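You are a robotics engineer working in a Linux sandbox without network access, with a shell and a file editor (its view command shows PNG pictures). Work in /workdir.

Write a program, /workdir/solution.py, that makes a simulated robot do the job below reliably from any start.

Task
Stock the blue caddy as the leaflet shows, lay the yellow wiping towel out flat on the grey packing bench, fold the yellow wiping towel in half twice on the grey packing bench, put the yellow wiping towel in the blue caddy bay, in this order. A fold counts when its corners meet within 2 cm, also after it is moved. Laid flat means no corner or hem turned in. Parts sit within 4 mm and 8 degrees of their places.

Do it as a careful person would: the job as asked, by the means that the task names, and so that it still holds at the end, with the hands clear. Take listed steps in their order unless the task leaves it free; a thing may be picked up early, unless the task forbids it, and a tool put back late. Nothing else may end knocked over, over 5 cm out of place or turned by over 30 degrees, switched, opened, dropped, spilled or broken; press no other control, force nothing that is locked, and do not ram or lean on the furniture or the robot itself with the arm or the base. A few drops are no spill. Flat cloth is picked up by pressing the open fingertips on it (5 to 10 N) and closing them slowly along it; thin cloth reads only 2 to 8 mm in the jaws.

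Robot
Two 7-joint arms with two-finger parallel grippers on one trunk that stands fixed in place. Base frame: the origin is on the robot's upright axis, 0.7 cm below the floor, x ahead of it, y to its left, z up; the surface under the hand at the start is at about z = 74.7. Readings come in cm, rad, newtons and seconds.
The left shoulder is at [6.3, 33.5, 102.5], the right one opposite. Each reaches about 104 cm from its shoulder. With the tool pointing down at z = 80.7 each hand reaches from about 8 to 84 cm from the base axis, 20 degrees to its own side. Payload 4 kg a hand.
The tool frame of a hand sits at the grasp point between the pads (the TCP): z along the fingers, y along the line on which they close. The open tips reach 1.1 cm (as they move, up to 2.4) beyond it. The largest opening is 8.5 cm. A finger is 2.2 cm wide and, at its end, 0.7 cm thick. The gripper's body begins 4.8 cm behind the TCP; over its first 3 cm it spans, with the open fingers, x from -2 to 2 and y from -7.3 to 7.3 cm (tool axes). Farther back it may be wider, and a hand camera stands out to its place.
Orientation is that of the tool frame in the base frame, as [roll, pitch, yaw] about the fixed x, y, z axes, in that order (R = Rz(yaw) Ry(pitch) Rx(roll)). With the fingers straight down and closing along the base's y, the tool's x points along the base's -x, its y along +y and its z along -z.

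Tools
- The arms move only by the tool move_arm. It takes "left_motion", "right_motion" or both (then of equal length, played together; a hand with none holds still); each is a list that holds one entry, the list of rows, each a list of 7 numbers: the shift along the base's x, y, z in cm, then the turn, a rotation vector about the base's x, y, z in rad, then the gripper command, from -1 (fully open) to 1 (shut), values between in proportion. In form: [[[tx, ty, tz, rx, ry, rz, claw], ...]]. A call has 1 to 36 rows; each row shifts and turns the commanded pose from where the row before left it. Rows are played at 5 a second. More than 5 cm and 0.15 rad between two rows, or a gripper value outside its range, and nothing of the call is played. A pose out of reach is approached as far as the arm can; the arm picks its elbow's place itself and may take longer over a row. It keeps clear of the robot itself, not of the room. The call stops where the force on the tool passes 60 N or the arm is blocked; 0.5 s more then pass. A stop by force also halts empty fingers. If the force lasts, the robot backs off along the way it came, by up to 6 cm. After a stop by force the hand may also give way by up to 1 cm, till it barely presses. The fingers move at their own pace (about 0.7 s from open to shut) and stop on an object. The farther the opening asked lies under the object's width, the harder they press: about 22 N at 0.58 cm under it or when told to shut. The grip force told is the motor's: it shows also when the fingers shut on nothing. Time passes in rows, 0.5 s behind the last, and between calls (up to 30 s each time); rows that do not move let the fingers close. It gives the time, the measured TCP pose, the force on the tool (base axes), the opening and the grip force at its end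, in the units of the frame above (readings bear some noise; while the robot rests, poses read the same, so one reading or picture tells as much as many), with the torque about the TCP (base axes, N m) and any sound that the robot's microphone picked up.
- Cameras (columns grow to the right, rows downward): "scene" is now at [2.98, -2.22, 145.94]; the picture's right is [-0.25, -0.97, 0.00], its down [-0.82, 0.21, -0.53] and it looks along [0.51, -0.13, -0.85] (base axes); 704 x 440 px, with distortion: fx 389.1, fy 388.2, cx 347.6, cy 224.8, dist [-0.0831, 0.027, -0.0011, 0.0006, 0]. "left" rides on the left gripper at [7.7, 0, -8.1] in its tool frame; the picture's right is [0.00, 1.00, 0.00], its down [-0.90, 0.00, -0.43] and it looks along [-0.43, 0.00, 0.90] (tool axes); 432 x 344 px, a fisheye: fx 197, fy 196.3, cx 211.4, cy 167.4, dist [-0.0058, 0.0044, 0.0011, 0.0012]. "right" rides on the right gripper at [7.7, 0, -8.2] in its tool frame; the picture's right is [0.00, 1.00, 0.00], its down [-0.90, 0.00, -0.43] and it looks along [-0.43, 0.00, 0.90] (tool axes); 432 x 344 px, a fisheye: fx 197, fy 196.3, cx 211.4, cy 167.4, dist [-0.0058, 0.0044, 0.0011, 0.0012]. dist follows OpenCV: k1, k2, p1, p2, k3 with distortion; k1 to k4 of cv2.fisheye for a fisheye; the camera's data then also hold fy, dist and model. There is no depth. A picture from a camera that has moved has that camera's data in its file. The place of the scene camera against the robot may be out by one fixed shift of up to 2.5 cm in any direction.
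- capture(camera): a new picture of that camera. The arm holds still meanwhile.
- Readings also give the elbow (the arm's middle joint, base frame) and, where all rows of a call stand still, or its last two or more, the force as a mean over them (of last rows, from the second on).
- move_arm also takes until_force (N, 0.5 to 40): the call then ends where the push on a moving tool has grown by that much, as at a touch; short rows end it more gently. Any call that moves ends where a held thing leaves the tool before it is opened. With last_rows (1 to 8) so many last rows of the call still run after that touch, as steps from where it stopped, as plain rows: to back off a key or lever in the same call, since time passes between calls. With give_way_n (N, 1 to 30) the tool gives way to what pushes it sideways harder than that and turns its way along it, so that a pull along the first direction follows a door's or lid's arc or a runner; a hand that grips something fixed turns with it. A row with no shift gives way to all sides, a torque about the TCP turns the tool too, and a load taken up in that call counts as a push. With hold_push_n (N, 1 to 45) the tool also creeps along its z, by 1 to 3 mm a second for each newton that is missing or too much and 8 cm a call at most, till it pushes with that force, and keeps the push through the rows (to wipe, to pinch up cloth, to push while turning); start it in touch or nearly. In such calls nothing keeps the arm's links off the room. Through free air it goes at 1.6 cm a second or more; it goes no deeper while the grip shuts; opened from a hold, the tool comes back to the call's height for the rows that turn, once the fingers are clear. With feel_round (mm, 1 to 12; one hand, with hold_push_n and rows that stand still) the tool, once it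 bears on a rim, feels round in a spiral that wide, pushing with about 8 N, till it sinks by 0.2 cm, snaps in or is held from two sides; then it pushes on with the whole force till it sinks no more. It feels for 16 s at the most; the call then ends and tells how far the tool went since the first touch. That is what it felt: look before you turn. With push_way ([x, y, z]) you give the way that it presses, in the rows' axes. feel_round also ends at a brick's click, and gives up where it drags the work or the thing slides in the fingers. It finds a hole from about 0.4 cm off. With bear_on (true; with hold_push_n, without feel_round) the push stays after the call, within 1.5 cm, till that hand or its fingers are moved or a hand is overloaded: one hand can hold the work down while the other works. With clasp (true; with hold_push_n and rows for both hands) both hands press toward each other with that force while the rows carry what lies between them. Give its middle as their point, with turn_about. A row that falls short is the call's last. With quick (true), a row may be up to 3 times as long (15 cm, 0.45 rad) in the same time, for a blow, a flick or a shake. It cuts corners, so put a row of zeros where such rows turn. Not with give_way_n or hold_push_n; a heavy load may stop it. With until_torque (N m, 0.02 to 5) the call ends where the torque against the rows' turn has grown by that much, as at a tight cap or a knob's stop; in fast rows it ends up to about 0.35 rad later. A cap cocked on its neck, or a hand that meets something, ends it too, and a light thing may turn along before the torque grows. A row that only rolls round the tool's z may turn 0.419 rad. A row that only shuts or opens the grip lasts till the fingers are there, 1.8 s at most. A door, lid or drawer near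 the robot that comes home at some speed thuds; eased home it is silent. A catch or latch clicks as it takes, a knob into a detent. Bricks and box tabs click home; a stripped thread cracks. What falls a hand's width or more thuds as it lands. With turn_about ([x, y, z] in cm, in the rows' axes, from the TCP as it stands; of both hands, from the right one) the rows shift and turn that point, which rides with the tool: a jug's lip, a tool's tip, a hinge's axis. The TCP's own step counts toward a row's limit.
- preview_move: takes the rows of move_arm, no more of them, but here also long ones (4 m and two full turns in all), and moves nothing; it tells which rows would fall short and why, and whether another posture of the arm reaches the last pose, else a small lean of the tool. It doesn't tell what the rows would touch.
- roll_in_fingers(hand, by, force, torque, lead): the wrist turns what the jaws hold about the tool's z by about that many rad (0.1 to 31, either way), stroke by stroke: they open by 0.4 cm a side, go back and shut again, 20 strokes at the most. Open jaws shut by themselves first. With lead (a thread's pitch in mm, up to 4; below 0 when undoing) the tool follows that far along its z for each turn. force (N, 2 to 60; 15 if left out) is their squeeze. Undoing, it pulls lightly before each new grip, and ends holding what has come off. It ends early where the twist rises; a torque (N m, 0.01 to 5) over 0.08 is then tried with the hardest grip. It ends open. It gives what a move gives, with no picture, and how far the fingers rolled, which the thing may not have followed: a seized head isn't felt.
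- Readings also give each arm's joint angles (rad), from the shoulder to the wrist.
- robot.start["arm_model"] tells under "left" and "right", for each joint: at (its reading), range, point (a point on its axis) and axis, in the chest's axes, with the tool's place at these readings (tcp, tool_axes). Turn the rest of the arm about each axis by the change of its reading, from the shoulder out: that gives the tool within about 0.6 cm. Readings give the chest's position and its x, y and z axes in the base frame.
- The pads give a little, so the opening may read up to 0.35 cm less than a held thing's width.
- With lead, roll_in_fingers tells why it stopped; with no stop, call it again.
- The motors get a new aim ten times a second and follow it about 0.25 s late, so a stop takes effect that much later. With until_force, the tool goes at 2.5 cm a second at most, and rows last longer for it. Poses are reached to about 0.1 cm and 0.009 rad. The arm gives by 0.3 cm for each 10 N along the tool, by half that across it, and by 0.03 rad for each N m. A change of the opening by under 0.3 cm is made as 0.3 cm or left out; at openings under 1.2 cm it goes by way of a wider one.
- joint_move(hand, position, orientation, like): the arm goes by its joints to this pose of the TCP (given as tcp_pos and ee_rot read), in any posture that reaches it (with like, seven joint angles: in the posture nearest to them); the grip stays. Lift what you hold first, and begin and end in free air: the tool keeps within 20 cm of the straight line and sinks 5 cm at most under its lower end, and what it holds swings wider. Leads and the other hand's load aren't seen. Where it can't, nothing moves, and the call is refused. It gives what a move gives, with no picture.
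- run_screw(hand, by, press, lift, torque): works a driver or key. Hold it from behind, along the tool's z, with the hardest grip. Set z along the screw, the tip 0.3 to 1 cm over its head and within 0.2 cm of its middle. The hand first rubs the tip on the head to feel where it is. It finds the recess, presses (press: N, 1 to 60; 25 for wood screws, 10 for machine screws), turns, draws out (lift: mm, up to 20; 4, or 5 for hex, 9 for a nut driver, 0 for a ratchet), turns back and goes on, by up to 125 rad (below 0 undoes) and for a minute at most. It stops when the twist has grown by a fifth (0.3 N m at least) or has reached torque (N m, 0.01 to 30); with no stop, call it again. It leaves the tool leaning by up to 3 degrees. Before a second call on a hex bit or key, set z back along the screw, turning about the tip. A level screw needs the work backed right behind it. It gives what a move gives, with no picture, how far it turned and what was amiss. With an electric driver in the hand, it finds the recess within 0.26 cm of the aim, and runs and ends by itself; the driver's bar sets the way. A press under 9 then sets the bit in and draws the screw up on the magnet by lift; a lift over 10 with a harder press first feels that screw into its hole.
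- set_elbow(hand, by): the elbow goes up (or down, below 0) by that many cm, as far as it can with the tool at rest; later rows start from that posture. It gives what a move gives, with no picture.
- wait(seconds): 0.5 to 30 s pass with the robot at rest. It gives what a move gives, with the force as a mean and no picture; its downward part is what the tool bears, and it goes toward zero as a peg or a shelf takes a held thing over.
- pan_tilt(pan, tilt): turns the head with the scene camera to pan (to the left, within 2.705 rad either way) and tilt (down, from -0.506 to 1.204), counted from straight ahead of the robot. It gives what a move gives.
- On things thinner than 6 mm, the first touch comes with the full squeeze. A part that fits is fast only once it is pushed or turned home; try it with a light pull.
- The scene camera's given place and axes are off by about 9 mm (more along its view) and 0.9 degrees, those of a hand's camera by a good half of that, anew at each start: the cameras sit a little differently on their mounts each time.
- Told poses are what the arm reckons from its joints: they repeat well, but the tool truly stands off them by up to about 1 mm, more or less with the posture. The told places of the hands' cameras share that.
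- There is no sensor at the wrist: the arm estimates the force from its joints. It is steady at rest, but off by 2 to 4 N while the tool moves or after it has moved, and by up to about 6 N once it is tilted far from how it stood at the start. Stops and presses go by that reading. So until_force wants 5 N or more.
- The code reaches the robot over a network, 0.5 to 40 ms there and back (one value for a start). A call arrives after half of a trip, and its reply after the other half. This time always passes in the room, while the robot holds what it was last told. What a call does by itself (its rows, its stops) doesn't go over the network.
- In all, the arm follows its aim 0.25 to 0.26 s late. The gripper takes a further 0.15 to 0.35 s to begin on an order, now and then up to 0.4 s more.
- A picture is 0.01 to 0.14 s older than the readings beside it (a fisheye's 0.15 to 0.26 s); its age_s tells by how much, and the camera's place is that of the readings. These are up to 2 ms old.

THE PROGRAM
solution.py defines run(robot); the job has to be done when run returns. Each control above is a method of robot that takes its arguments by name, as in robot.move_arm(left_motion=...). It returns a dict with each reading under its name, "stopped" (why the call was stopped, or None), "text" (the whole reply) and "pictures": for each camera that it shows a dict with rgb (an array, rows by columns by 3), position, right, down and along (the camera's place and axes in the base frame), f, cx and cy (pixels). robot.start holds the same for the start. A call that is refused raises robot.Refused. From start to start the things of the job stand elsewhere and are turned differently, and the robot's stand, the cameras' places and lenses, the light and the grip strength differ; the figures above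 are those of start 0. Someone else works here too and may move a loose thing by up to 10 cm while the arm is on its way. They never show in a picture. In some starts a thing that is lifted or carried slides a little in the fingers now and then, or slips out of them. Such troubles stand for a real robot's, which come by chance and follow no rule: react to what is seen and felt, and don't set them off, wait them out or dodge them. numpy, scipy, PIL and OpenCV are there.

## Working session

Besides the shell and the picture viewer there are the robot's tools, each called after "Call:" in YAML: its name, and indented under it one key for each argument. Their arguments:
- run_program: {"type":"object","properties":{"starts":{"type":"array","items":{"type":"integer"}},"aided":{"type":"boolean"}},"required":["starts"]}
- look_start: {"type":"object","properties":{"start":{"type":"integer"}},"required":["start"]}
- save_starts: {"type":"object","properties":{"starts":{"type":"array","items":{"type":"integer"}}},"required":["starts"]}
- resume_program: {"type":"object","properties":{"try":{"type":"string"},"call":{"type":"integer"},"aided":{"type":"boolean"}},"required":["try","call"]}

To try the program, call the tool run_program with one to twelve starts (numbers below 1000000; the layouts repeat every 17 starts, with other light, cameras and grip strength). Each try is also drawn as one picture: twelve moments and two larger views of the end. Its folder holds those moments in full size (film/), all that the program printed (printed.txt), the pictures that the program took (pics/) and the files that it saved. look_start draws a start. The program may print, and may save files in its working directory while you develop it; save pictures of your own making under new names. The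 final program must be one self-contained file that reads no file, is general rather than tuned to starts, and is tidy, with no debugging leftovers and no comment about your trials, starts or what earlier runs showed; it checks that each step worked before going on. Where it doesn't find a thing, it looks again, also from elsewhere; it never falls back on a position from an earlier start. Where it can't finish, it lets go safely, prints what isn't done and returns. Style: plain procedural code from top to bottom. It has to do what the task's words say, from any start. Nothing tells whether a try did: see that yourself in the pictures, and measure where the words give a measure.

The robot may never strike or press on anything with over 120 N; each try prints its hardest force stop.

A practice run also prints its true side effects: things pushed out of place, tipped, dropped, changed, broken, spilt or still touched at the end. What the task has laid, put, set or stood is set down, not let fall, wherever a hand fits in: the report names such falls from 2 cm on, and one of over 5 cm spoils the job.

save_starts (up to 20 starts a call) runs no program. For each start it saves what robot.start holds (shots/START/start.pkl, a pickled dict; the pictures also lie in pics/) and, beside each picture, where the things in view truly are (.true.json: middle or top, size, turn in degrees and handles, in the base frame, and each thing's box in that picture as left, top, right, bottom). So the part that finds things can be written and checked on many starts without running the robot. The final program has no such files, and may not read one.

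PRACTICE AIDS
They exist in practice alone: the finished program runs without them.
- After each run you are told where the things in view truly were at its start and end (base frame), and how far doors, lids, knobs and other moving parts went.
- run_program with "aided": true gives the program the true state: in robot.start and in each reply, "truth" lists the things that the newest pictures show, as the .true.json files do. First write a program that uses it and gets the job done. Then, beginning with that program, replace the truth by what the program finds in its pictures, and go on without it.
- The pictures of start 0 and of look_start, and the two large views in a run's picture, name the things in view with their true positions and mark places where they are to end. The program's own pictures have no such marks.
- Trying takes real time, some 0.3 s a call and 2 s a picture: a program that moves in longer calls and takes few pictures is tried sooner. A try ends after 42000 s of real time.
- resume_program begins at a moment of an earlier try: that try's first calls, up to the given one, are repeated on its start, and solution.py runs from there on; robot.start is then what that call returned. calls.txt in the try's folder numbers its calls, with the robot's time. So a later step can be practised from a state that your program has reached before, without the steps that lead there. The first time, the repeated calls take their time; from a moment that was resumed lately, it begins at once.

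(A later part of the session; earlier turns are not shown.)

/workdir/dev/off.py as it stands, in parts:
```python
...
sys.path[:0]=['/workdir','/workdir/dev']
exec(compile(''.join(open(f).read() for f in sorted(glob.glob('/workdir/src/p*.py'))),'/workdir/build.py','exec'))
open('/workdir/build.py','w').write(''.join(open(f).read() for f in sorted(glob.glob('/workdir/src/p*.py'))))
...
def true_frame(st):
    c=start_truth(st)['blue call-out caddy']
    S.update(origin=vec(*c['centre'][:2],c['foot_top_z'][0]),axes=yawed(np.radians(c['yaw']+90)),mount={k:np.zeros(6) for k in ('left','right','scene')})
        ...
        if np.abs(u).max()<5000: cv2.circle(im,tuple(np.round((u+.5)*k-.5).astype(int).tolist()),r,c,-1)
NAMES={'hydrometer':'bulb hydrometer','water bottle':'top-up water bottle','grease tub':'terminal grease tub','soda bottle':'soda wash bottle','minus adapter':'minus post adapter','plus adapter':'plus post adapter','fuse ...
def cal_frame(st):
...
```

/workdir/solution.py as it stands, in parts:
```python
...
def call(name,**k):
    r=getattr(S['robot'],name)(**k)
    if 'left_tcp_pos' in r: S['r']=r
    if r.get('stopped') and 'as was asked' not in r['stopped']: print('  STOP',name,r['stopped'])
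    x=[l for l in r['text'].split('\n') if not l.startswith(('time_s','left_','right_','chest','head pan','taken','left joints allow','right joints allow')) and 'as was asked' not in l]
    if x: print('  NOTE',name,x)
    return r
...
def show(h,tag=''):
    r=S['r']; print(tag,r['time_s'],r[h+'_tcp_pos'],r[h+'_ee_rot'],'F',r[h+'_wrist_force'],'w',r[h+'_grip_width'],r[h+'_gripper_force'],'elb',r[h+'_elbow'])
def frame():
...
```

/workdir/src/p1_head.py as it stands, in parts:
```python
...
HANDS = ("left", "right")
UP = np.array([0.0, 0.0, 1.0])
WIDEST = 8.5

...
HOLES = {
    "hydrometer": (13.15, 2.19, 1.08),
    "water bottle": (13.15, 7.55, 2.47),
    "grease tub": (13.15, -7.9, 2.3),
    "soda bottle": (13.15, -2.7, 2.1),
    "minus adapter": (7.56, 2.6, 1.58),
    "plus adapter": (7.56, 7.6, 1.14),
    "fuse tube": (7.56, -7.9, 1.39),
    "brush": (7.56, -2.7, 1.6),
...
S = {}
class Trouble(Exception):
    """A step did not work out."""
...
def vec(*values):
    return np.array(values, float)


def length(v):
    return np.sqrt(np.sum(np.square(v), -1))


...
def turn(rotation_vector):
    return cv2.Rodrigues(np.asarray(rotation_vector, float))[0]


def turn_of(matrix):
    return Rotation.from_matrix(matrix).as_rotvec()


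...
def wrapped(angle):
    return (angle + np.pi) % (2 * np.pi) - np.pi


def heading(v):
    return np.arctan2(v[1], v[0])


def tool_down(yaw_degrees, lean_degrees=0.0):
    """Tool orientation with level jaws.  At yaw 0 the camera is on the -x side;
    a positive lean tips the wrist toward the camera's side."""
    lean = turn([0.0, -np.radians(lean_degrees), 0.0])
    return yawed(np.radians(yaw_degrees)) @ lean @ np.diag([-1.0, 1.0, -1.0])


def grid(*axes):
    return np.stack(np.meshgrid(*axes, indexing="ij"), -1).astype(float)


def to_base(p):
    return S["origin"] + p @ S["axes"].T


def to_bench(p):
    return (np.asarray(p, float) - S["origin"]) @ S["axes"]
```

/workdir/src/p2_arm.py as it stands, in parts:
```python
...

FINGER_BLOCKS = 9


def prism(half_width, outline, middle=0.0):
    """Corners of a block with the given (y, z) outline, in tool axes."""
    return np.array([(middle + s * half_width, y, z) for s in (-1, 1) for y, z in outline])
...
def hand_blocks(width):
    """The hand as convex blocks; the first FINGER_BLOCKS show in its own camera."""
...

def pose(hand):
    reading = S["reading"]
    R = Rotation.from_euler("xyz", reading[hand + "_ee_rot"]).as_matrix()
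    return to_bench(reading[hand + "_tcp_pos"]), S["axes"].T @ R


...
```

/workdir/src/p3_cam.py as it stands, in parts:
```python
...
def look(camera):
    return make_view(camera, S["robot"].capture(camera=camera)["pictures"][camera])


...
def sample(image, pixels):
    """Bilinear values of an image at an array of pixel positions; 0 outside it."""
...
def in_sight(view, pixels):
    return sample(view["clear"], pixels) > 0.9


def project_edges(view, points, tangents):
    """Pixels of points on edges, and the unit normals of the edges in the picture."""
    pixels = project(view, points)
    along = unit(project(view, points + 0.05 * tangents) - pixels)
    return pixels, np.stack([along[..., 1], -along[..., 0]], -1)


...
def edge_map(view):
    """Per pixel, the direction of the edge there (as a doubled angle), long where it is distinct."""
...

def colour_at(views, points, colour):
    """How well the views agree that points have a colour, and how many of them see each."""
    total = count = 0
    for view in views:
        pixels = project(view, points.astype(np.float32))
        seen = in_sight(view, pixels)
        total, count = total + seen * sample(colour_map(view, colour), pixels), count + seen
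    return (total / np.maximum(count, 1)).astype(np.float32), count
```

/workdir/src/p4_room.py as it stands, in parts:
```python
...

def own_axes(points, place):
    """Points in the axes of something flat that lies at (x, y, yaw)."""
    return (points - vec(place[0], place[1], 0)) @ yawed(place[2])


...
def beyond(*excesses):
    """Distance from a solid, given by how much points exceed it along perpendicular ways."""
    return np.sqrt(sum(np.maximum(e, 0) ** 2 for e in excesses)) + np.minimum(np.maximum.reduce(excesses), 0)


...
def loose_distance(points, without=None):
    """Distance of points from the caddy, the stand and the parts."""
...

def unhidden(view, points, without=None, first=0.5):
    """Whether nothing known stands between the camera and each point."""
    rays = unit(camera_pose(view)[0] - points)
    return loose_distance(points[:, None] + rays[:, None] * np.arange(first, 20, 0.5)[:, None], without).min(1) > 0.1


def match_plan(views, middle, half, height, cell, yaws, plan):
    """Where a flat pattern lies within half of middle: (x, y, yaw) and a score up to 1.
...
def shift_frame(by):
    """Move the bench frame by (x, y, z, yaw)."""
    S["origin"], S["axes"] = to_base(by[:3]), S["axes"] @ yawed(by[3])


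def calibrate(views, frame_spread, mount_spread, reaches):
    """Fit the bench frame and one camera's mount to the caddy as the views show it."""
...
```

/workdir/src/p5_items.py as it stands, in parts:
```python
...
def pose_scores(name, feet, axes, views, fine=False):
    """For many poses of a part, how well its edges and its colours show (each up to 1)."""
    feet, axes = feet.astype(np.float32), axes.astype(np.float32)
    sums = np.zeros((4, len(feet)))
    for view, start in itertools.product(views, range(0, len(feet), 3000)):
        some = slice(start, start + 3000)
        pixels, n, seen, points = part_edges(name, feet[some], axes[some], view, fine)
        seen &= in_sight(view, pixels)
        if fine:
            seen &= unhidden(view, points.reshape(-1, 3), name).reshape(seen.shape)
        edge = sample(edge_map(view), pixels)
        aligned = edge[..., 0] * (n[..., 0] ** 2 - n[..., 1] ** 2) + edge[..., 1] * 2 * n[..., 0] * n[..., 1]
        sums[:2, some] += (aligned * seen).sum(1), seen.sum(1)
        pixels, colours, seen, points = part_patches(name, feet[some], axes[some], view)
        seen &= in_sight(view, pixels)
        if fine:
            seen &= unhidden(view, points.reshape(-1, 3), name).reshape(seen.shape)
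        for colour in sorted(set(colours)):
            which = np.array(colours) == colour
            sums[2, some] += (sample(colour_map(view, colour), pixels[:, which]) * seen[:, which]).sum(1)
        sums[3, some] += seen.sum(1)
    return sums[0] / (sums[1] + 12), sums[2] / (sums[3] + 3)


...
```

```bash
cd /workdir && python3 - <<'E'
s=open('src/p2_arm.py').read()
s=s[:s.index('def pose(hand):')]
s+='''def hand_cloud(width):
    """Points all over the hand, in tool axes."""
    key = round(2 * width)
    if key not in S["clouds"]:
        blocks = hand_blocks(key / 2)
        t = np.linspace(0, 1, 7)[:, None, None, None]
        points = np.vstack(blocks + [(t * b[:, None] + (1 - t) * b[None]).reshape(-1, 3) for b in blocks])
        cell = np.select([points[:, 2] > -2.5, points[:, 2] > -14], [0.7, 1.3], 2.6)[:, None]
        kept = np.unique(np.c_[np.floor(points / cell), cell], axis=0, return_index=True)[1]
        S["clouds"][key] = points[kept]
    return S["clouds"][key]


def pose(hand):
    reading = S["reading"]
    R = Rotation.from_euler("xyz", reading[hand + "_ee_rot"]).as_matrix()
    return to_bench(reading[hand + "_tcp_pos"]), S["axes"].T @ R


def opening(hand):
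    return S["reading"][hand + "_grip_width"]


def joint_angles(hand):
    return np.array(S["reading"][hand + "_joint angles"], float)


def arm_frames(hand, q):
    """The TCP's pose and the joints' places and axes at the joint angles q."""
    model = S["arms"][hand]
    R, t, joints, axes = S["axes"].T, to_bench(S["reading"]["chest position"]), [], []
    for point, axis, angle in zip(model["point"], model["axis"], q - model["at"]):
        joints.append(R @ point + t)
        axes.append(R @ axis)
        step = turn(axis * angle)
        R, t = R @ step, t + R @ (point - step @ point)
    return R @ model["tcp"] + t, R @ model["tool_axes"].T, np.array(joints), np.array(axes)


def solve_arm(hand, q, p, R, free=(0, 1, 2, 3, 4, 5, 6)):
    """Joint angles near q for a pose, or None."""
    q, free = np.array(q, float), list(free)
    for _ in range(25):
        at, axes_now, joints, axes = arm_frames(hand, q)
        error = np.r_[(p - at) / 40, cv2.Rodrigues(R @ axes_now.T)[0][:, 0]]
        if length(error) < 0.002:
            return q
        slopes = np.vstack([np.cross(axes, at - joints).T / 40, axes.T])[:, free]
        step = slopes.T @ np.linalg.solve(slopes @ slopes.T + 0.002 * np.eye(6), error)
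        q[free] += step / max(1, np.abs(step).max() / 0.5)
    return None


def posture(hand, p, R, swivel):
    """Elbow-up joint angles for a pose, with the third joint at swivel, or None."""
    model = S["arms"][hand]
    wrist = to_base(p - 31 * R[:, 2]) - model["point"][1]
    q = vec(heading(wrist) * np.sign(model["axis"][0, 2]), 0.5, 0, 1.5, 0, 1.1, 0)
    _, axes_now, _, axes = arm_frames(hand, q)
    q[6] = heading(R[:, 0] @ axes_now) * np.sign(axes[6] @ axes_now[:, 2])
    for q[2] in (0.0, swivel):
        q = solve_arm(hand, q, p, R, (0, 1, 3, 4, 5, 6))
        if q is None:
            return None
    return wrapped(q)


def arm_ease(hand, q):
    """The arm's room in cm: from the wall, from the bench and (scaled) from its joints' ends."""
    if q is None:
        return -np.inf
    joints = arm_frames(hand, q)[2][3:6]
    low, high = S["arms"][hand]["range"].T
    return min(S["wall"] - joints[:, 1].max() - ARM_RADIUS, joints[:2, 2].min() - TALLEST - ARM_RADIUS,
               25 * np.minimum(q - low, high - q).min() - 1, 20 * (q[3] - 0.3), 20 * (abs(q[5]) - 0.15))


def between(start, end, step=4.0, turn_step=0.13, count=None):
    """Evenly spaced poses on the straight way from one pose to another."""
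    shift, rotation = end[0] - start[0], turn_of(end[1] @ start[1].T)
    count = count or int(max(length(shift) / step, length(rotation) / turn_step)) + 1
    return [(start[0] + shift * k / count, turn(rotation * k / count) @ start[1]) for k in range(1, count + 1)]


def path_ease(hand, q, poses):
    """The least room that the arm has on straight ways through the poses, beginning at q."""
    least = arm_ease(hand, q)
    for start, end in zip(poses, poses[1:]):
        for p, R in between(start, end, 6.0, 0.25):
            if least < 0:
                return least
            q = solve_arm(hand, q, p, R)
            least = min(least, arm_ease(hand, q))
    return least


def best_posture(hand, poses):
    """Joint angles at the first pose from which the arm can go through all, and its room."""
    best = None, -np.inf
    for swivel in SWIVELS:
        q = posture(hand, *poses[0][:2], swivel)
        best = max(best, (q, path_ease(hand, q, poses)), key=lambda option: option[1])
        if best[1] > AMPLE_ROOM:
            break
    return best


def command(name, **arguments):
    robot = S["robot"]
    try:
        S["reading"] = getattr(robot, name)(**arguments)
    except robot.Refused as refusal:
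        raise Trouble(f"{name} was refused: {refusal}") from None
    return S["reading"]["stopped"]


def glide(paths, step=4.0, rest=0, **options):
    """Move hands on straight lines through waypoints (position, orientation[, opening]).

    With until_force, returns whether the move ended at a touch.
    """
    at, rows = {hand: pose(hand) for hand in paths}, {hand: [] for hand in paths}
    for waypoints in zip(*paths.values()):
        count = max(len(between(at[hand], goal, step)) for hand, goal in zip(paths, waypoints))
        for hand, goal in zip(paths, waypoints):
            S["jaws"][hand] = goal[2] if len(goal) > 2 else S["jaws"][hand]
            change = np.r_[goal[0] - at[hand][0], turn_of(goal[1] @ at[hand][1].T)]
            rows[hand] += [[*(change / count).tolist(), float(1 - 2 * S["jaws"][hand] / WIDEST)]] * count
            at[hand] = goal
    for hand in paths:
        rows[hand] += [[0.0] * 6 + rows[hand][-1][6:]] * rest
    for first in range(0, len(rows[hand]), 36):
        stopped = command("move_arm", **{h + "_motion": [rows[h][first:first + 36]] for h in paths}, **options)
        if stopped and "until_force" in options:
            return True
        if stopped:
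            raise Trouble(f"a move was stopped: {stopped}")
    for hand in paths:
        p, R = pose(hand)
        if length(p - at[hand][0]) > 1.5 or length(turn_of(R @ at[hand][1].T)) > 0.1:
            raise Trouble(f"the {hand} hand fell short")
    return False


def shift_hand(hand, by, step=4.0, **options):
    p, R = pose(hand)
    return glide({hand: [(p + by, R)]}, step, **options)


def set_jaws(hands, *widths):
    glide({hand: [(*pose(hand), width) for width in widths] for hand in hands}, rest=1)


def hand_room(poses, width=WIDEST):
    """The least distance between the hand and its surroundings over some poses."""
    return min(room_distance(p + hand_cloud(width) @ R.T).min() for p, R in poses)


def swing_room(hand, start, end):
    """The least room that hand and arm have on an even move of all joints."""
    way = np.linspace(start, end, int(np.abs(end - start).max() / 0.12) + 3)[1:-1]
    return min(hand_room([arm_frames(hand, q)[:2] for q in way], opening(hand)),
               min(S["wall"] - ARM_RADIUS - arm_frames(hand, q)[2][3, 1] for q in way))


def swing(hand, q, p, R):
    angles = Rotation.from_matrix(S["axes"] @ R).as_euler("xyz")
    stopped = command("joint_move", hand=hand, position=to_base(p).tolist(), orientation=angles.tolist(),
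                      like=q.tolist())
    if stopped:
        raise Trouble(f"a move was stopped: {stopped}")


def travel(hand, poses):
    """Take an empty hand through free air to the first pose, in a posture that suits all of them."""
    here, goal = pose(hand), poses[0][:2]
    q, ease = best_posture(hand, poses)
    if ease < 0:
        raise Trouble(f"the {hand} hand cannot reach {np.round(goal[0])}")
    needed = min(hand_room([here, goal], opening(hand)) - 0.3, 1.5)
    if (path_ease(hand, joint_angles(hand), [here] + poses) >= min(ease, AMPLE_ROOM)
            and hand_room(between(here, goal), opening(hand)) > needed):
        glide({hand: [goal]}, rest=1)
        return
    if swing_room(hand, joint_angles(hand), q) < needed:
        detour = vec(-4, 0 if hand == "left" else -35, 32), tool_down(150)
        swing(hand, best_posture(hand, [detour])[0], *detour)
    swing(hand, q, *goal)


def rise(hand, height=CLEAR_HEIGHT):
    if pose(hand)[0][2] < height - 0.5:
        shift_hand(hand, UP * (height - pose(hand)[0][2]))


'''
s=s.replace('FINGER_BLOCKS = 9\n','''FINGER_BLOCKS = 9
ARM_RADIUS, AMPLE_ROOM = 7.0, 4.0
TALLEST, CLEAR_HEIGHT = 15.0, 21.0
SWIVELS = (0.0, 0.4, -0.4, 0.8, -0.8, 1.2, -1.2)
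''')
s=s.replace('''    for q[2] in (0.0, swivel):
        q = solve''','''    for angle in (0.0, swivel):
        q[2] = angle
        q = solve''')
open('src/p2_arm.py','w').write(s)

s=open('src/p4_room.py').read()
s=s.replace('''def unhidden(''','''def room_distance(points, without=None):
    """Distance of points from everything known but the towel; large ones are cut off."""
    x, y, z = np.moveaxis(points, -1, 0)
    nearest = np.minimum.reduce([beyond(z, S["front"] - x), S["wall"] - y,
                                 beyond(S["back"] - x, z - LEAFLET_HEIGHT),
                                 beyond(y - S["right"], S["front"] - x, z - TALLEST)])
    low = z < TALLEST + 7
    nearest[low] = np.minimum(nearest[low], loose_distance(points[low], without))
    return nearest


def unhidden(''')
s=s.replace('''def own_axes(''','''LEAFLET_HEIGHT, WALL_GAP = 28.0, 2.0


def own_axes(''')
s=s.rstrip('\n')+'''


def park(hand):
    """Put an empty hand where it hides nothing and hinders nothing."""
    rise(hand)
    if hand == "left":
        travel(hand, [(vec(-6, 10, 30), tool_down(150))])
    else:
        travel(hand, [(to_bench([42, -50, S["origin"][2] + 36]), S["axes"].T @ tool_down(180))])


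def find_caddy():
    """Set the bench frame roughly, from the head's camera."""
    pan, tilt = S["reading"]["head pan, tilt"]
    for look_round in (0.0, 0.5, -0.5):
        if look_round:
            command("pan_tilt", pan=pan + look_round, tilt=tilt)
        place, score = match_plan([look("scene")], (50, 0), 50, 2.0, 0.7, np.radians(np.arange(-88, 90, 4)), caddy_plan)
        if score > 0.4:
            shift_frame(vec(place[0], place[1], 0, place[2]))
            return
    raise Trouble("the blue caddy is not to be seen")


def measure_frame():
    """Look at the caddy from several sides; this fixes the bench frame and the left camera's mount."""
    glide({"left": [(vec(0, 0, 26), pose("left")[1])]})
    views = []
    for x, y, z, yaw, lean in ((0, 0, 26, 180, 0), (6, 0, 15, 180, 15), (8, 0, 12, 180, -20), (8, -2, 12, 130, -10),
                               (10, -1, 12, 90, -20), (8, -3, 12, 90, 20), (9, -1, 12, 50, 0)):
        travel("left", [(vec(x, y, z), tool_down(yaw, lean))])
        views.append(look("left"))
        if len(views) == 1:
            place, _ = match_plan(views, (0, 0), 15, 2.5, 0.4, np.radians(np.arange(-30, 31, 1.5)), caddy_plan)
            shift_frame(vec(place[0], place[1], 0, place[2]))
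        matched = calibrate(views, 1.0, 0.3, (6, 4, 3, 2))
    return matched > 0.4 and calibrate(views, 0.5, 0.5, (2, 1.5)) > 0.5


def bench_line(views, axis, places, span):
    """Which of the lines across an axis of the bench top shows most clearly as an edge, and how clearly."""
    points = grid(places, np.linspace(*span, 40), [0.0])[:, :, 0]
    points = points[..., [axis, 1 - axis, 2]]
    total = count = 0
    for view in views:
        pixels, normals = project_edges(view, points, np.eye(3)[1 - axis])
        seen = in_sight(view, pixels) & unhidden(view, points.reshape(-1, 3)).reshape(pixels.shape[:2])
        total, count = total + (seen * edge_strength(view, pixels, normals)).sum(1), count + seen.sum(1)
    score = total / (count + 20)
    return places[score.argmax()], score.max()


'''
open('src/p4_room.py','w').write(s)
s=open('src/p3_cam.py').read()
s=s.replace('''def colour_at(''','''def edge_strength(view, pixels, normals):
    """How clearly an edge with the given normal runs through each pixel, from -1 to 1."""
    edge, nx, ny = sample(edge_map(view), pixels), normals[..., 0], normals[..., 1]
    return edge[..., 0] * (nx * nx - ny * ny) + edge[..., 1] * 2 * nx * ny


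def colour_at(''')
open('src/p3_cam.py','w').write(s)
s=open('src/p5_items.py').read()
s=s.replace('''        edge = sample(edge_map(view), pixels)
        aligned = edge[..., 0] * (n[..., 0] ** 2 - n[..., 1] ** 2) + edge[..., 1] * 2 * n[..., 0] * n[..., 1]
        sums[:2, some] += (aligned * seen).sum(1), seen.sum(1)
''','''        sums[:2, some] += (edge_strength(view, pixels, normals) * seen).sum(1), seen.sum(1)
''').replace("pixels, n, seen, points = part_edges","pixels, normals, seen, points = part_edges")
open('src/p5_items.py','w').write(s)
E
cat > src/p9_run.py <<'E'
# ------------------------------------------------------------------ the job

def begin(robot):
    S.clear()
    S.update(robot=robot, reading=robot.start, origin=vec(0, 0, NOMINAL_BENCH_HEIGHT), axes=np.eye(3),
             mount={camera: np.zeros(6) for camera in HANDS + ("scene",)}, jaws={hand: WIDEST for hand in HANDS},
             caddy=np.zeros(3), stand=None, parts={}, clouds={}, wall=999.0, front=-999.0, back=999.0, right=-999.0,
             arms={hand: {key: np.array(value, float) for key, value in robot.start["arm_model"][hand].items()}
                   for hand in HANDS})


E
sed -i 's/^WIDEST = 8.5$/WIDEST = 8.5\nNOMINAL_BENCH_HEIGHT = 74.2/' src/p1_head.py
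cat > dev/harness.py <<'E'

# ===== development harness (not part of the final program) =====
import pickle as _pk, time as _time, os as _os, copy as _copy, traceback as _tb, builtins as _bi, json as _json
np.set_printoptions(precision=2,suppress=True,linewidth=200)
_D={'n':0,'pic':0,'truth':{}}
_NAMES={'hydrometer':'bulb hydrometer','water bottle':'top-up water bottle','grease tub':'terminal grease tub','soda bottle':'soda wash bottle','minus adapter':'minus post adapter','plus adapter':'plus post adapter','fuse tube':'spare fuse tube','brush':'terminal brush'}
def _fmt(a):
    if isinstance(a,(float,np.floating)): return f'{a:.2f}'
    if isinstance(a,(tuple,list)): return '('+' '.join(_fmt(b) for b in a)+')'
    if isinstance(a,dict): return 'view%s'%a.get('n') if 'rgb' in a else '{'+' '.join(f'{k}:{_fmt(v)}' for k,v in a.items())+'}'
    if isinstance(a,np.ndarray) and a.shape==(3,3): return 'R(%.0f,%.0f,%.0f)'%(np.degrees(heading(a[:,1]))-90,np.degrees(np.arctan2(a[2,0]*-1,-a[2,2])),np.degrees(np.arcsin(a[2,1].clip(-1,1))))
    if isinstance(a,np.ndarray) and a.size>16: return 'arr%s'%(a.shape,)
    if callable(a): return a.__name__
    return ' '.join(str(a).split())
def log(*a):
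    if 'f' not in _D: _D['f']=open('log.txt','w')
    _bi.print(*[_fmt(x) for x in a],file=_D['f'],flush=True)
def print(*a): log('PRINT',*a); _bi.print(*a)
def _state(): return _copy.deepcopy({k:v for k,v in S.items() if k not in('robot','clouds')})
def true_part(name):
    t=_D['truth'].get(_NAMES[name])
    return None if t is None else (to_bench(t['centre']),t['tilt'],t['yaw'])
class _Robot:
    def __init__(s,r): s.r=r; s.start=r.start; s.Refused=r.Refused
    def __getattr__(s,name):
        def f(**k):
            _D['n']+=1
            try: r=getattr(s.r,name)(**k)
            except s.Refused as e: log('!! REFUSED',_D['n'],name,str(e)); raise
            if name=='capture':
                _D['truth'].update({t['name']:t for t in r.get('truth') or []}); _D['last_truth']=r.get('truth'); return r
            hands=[h for h in HANDS if h+'_motion' in k or k.get('hand')==h]
            old=S['reading']; S['reading']=r
            log('   #%d'%_D['n'],name[:5],'t%.0f'%r['time_s'],*[x for h in hands for x in (h[0],*pose(h),'F',np.round(r[h+'_wrist_force']).astype(int),'w',opening(h),'q3',joint_angles(h)[2],'ey',to_bench(r[h+'_elbow'])[1])],{a:b for a,b in k.items() if a.startswith(('until','hold','feel','give'))} or '')
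            S['reading']=old
            x=[l for l in r['text'].split('\n') if not l.startswith(('time_s','left_','right_','chest','head pan','taken','left joints allow','right joints allow')) and 'as was asked' not in l]
            if x: log('!! NOTE',_D['n'],' | '.join(x))
            return r
        return f
_make_view=make_view
def make_view(camera,picture):
    _D['pic']+=1; v=_make_view(camera,picture); v['n']=_D['pic']
    p=dict(picture); p['rgb']=cv2.imencode('.png',p['rgb'])[1]
    _pk.dump((camera,p,_state(),_D.get('last_truth')),open('v%03d.pkl'%_D['pic'],'wb')); log('   #%d pic'%_D['n'],_D['pic'],camera)
    return v
def _trace(name,args=9,mark=False):
    if name not in globals(): return
    g=globals()[name]
    def f(*a,**k):
        t=_time.process_time()
        if mark:
            log('>>',name,*a[:args],'at call',_D['n']); _pk.dump(_state(),open('ck%d.pkl'%_D['n'],'wb'))
        try: r=g(*a,**k)
        except Trouble as e: log('!! TROUBLE in',name,str(e)); raise
        log(' =',name,*a[:args],'->',r,'[%.1fs]'%(_time.process_time()-t)); return r
    f.__name__=name; globals()[name]=f
exec(open('/workdir/dev/traces.py').read())
_run=globals().get('dev_run') or run
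def run(robot):
    try: _run(_Robot(robot))
    except Exception: log(_tb.format_exc().replace('\n','\\n')); raise
def resume(robot,folder,call):
    S.clear(); S.update(_pk.load(open(f'/workdir/runs/{folder}/ck{call}.pkl','rb')),robot=robot,clouds={}); _D['n']=call
    if 'left_tcp_pos' in robot.start: S['reading']=robot.start
E
cat > dev/traces.py <<'E'
for _n,_a in (('match_plan',0),('calibrate',0),('bench_line',2),('search_part',1),('measure_frame',0)): _trace(_n,_a)
E
cat > mk.sh <<'E'
#!/bin/bash
# ./mk.sh [dev script]  : dev build with harness;  ./mk.sh final : the final program
cd /workdir
if [ "$1" = final ]; then cat src/p*.py > solution.py; else python3 - "$1" <<'P'
import glob,sys
s=''.join(open(f).read() for f in sorted(glob.glob('src/p*.py')))+(open(sys.argv[1]).read() if sys.argv[1] else '')
s+=open('dev/harness.py').read().replace("exec(open('/workdir/dev/traces.py').read())",open('dev/traces.py').read())
open('solution.py','w').write(s)
P
fi
python3 -c "import ast;ast.parse(open('/workdir/solution.py').read())"
E
chmod +x mk.sh
cat > dev/d1.py <<'E'
def dev_run(robot):
    begin(robot); find_caddy(); park("right"); measure_frame(); rise("left",24)
    V=[]
    for x in (-6,18):
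        travel("left",[(vec(x,4,24),tool_down(90,10))]); V.append(look("left"))
    S["stand"],_=match_plan(V,(0,20),15,1.9,.25,np.radians(np.arange(-20,21,2)),stand_plan)
    bench_line(V,1,np.arange(24,50,.1),(-15,35)); bench_line(V,0,np.arange(-35,-17.5,.1),(-20,25)); bench_line(V,0,np.arange(22,60,.1),(-8,25))
    S.update(wall=32.7,front=-19.5,back=39.5)
    for x,y,z,yaw,lean in ((24,18,21,90,-5),(8,18,21,90,-5),(-14,18,21,90,-5),(-16,19,21,180,0),(-2,19,21,180,0),(12,19,21,180,-10),(25,19,21,180,-15),(24,4,14,90,20),(4,4,20,90,30),(-14,4,14,90,20)):
        try: travel("left",[(vec(x,y,z),tool_down(yaw,lean))]); V.append(look("left"))
        except Trouble as e: log('!!',str(e))
    park("left"); look("scene")
E
./mk.sh dev/d1.py
cat >> dev/off.py <<'E'
class Fake:
    def __init__(s,st): s.start=pickle.load(open(f'/workdir/shots/{st}/start.pkl','rb'))
    def capture(s,camera): return s.start
def rundir(r): return glob.glob('/workdir/runs/'+r+'*')[0] if not os.path.isdir('/workdir/runs/'+r) else '/workdir/runs/'+r
def load(r,n,state=True):
    cam,p,st,tr=pickle.load(open(rundir(r)+'/v%03d.pkl'%n,'rb')); p['rgb']=cv2.imdecode(p['rgb'],1)
    keep=dict(S); S.update(st); S.setdefault('clouds',{}); v=make_view(cam,p); v['n']=n; v['truth']={t['name']:t for t in tr or []}; v['raw']=p['rgb']
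    if not state: S.update(keep)
    return v
E
cat > t.py <<'E'
exec(open('dev/off.py').read())
mp=match_plan
for st in range(20):
    begin(Fake(st)); t=time.time()
    pl,sc=match_plan([look("scene")], (50, 0), 50, 2.0, 0.7, np.radians(np.arange(-88, 90, 4)), caddy_plan); t=time.time()-t
    true_frame(st); S['wall']=32.7
    e=[round(best_posture('left',[(vec(x,y,z),tool_down(yaw,lean))])[1]) for x, y, z, yaw, lean in ((0, 0, 26, 180, 0), (6, 0, 15, 180, 15), (8, 0, 12, 180, -20), (8, -2, 12, 130, -10),(10, -1, 12, 90, -20), (8, -3, 12, 90, 20), (9, -1, 12, 50, 0))]
    print(st,to_bench([*pl[:2],74.2]),round(np.degrees(pl[2]-heading(S['axes'][:,0]))),round(sc,2),round(t,1),pose('left')[0],e,round(path_ease('left',joint_angles('left'),[pose('left'),(vec(0,0,26),pose('left')[1])]),1))
E
python3 t.py
```

```text
0 [ 1.47  1.53 -0.5 ] 1 0.74 0.2 [-1.61 17.99 29.93] [18, 13, 6, 13, 15, 18, 18] -0.8
1 [ 2.24 -0.41 -0.2 ] 1 0.77 0.1 [ 3.28 20.61 26.07] [16, 15, 5, 12, 13, 19, 17] -1.1
2 [-0.8  -0.07  1.1 ] -2 0.85 0.1 [-4.11 21.65 31.76] [19, 14, 5, 13, 16, 19, 18] -1.0
3 [ 1.18  3.35 -0.5 ] -3 0.66 0.1 [-2.54  9.77 29.55] [17, 10, 8, 15, 14, 14, 17] 4.5
4 [-3.54 -3.26  0.7 ] -88 0.72 0.1 [ 1.15 17.68 26.17] [17, 14, 6, 13, 14, 18, 18] 1.9
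5 [ 0.25  1.07 -0.1 ] -1 0.81 0.1 [-8.66 19.92 32.71] [17, 11, 7, 14, 14, 15, 18] 0.6
6 [0.76 1.1  0.5 ] 0 0.68 0.1 [ 5.3  21.37 25.87] [20, 17, 5, 11, 16, 18, 15] 2.1
7 [ 1.93 -0.5   0.6 ] -1 0.82 0.1 [ 1.08  9.87 27.59] [14, 16, 5, 11, 12, 19, 17] 2.5
8 [1.39 1.31 0.2 ] 0 0.71 0.1 [-9.04  9.26 33.38] [17, 12, 6, 13, 14, 16, 19] 3.8
9 [3.  1.6 0.6] 0 0.76 0.1 [-10.68  18.15  35.15] [18, 12, 6, 14, 16, 17, 19] -0.9
10 [-5.78 -3.41 -0.1 ] -87 0.73 0.1 [-3.31 -5.1  35.22] [20, 16, 4, 12, 16, 19, 16] 11.0
11 [ 2.13  2.03 -0.2 ] 1 0.72 0.1 [ 1.08 13.7  26.95] [15, 15, 5, 12, 13, 19, 17] 2.4
12 [ 0.17 -0.14  0.6 ] 0 0.76 0.1 [ 3.07 13.08 28.55] [18, 15, 5, 12, 15, 20, 17] 6.0
13 [-1.18 -0.26  0.6 ] 0 0.75 0.1 [-5.8  10.64 35.12] [19, 18, 7, 11, 16, 16, 14] 5.9
14 [2.19 1.91 0.6 ] 0 0.77 0.1 [10.73 24.69 26.43] [16, 19, 5, 9, 13, 19, 14] -2.2
15 [ 2.67  0.38 -0.1 ] 0 0.73 0.1 [-8.93  8.63 25.03] [14, 1, 10, 16, 12, 6, 10] 2.0
16 [1.31 0.28 0.2 ] -1 0.72 0.1 [ 0.56 11.43 30.13] [17, 15, 5, 12, 14, 19, 17] 2.1
17 [1.53 0.84 0.7 ] 1 0.7 0.1 [-3.77 15.64 28.4 ] [19, 14, 5, 13, 15, 19, 18] -0.5
18 [ 0.85 -0.53  0.4 ] 1 0.75 0.1 [ 0.83  9.7  28.84] [16, 16, 5, 11, 13, 20, 17] 2.7
19 [ 2.76  1.8  -0.6 ] -2 0.73 0.1 [-3.71 11.93 34.27] [18, 13, 6, 14, 16, 19, 18] 3.3
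```

```bash
cd /workdir && sed -i 's/np.radians(np.arange(-88, 90, 4)), caddy_plan/np.radians(np.arange(-48, 49, 3)), caddy_plan/' src/p4_room.py && ./mk.sh dev/d1.py
```

```text
(no output)
```

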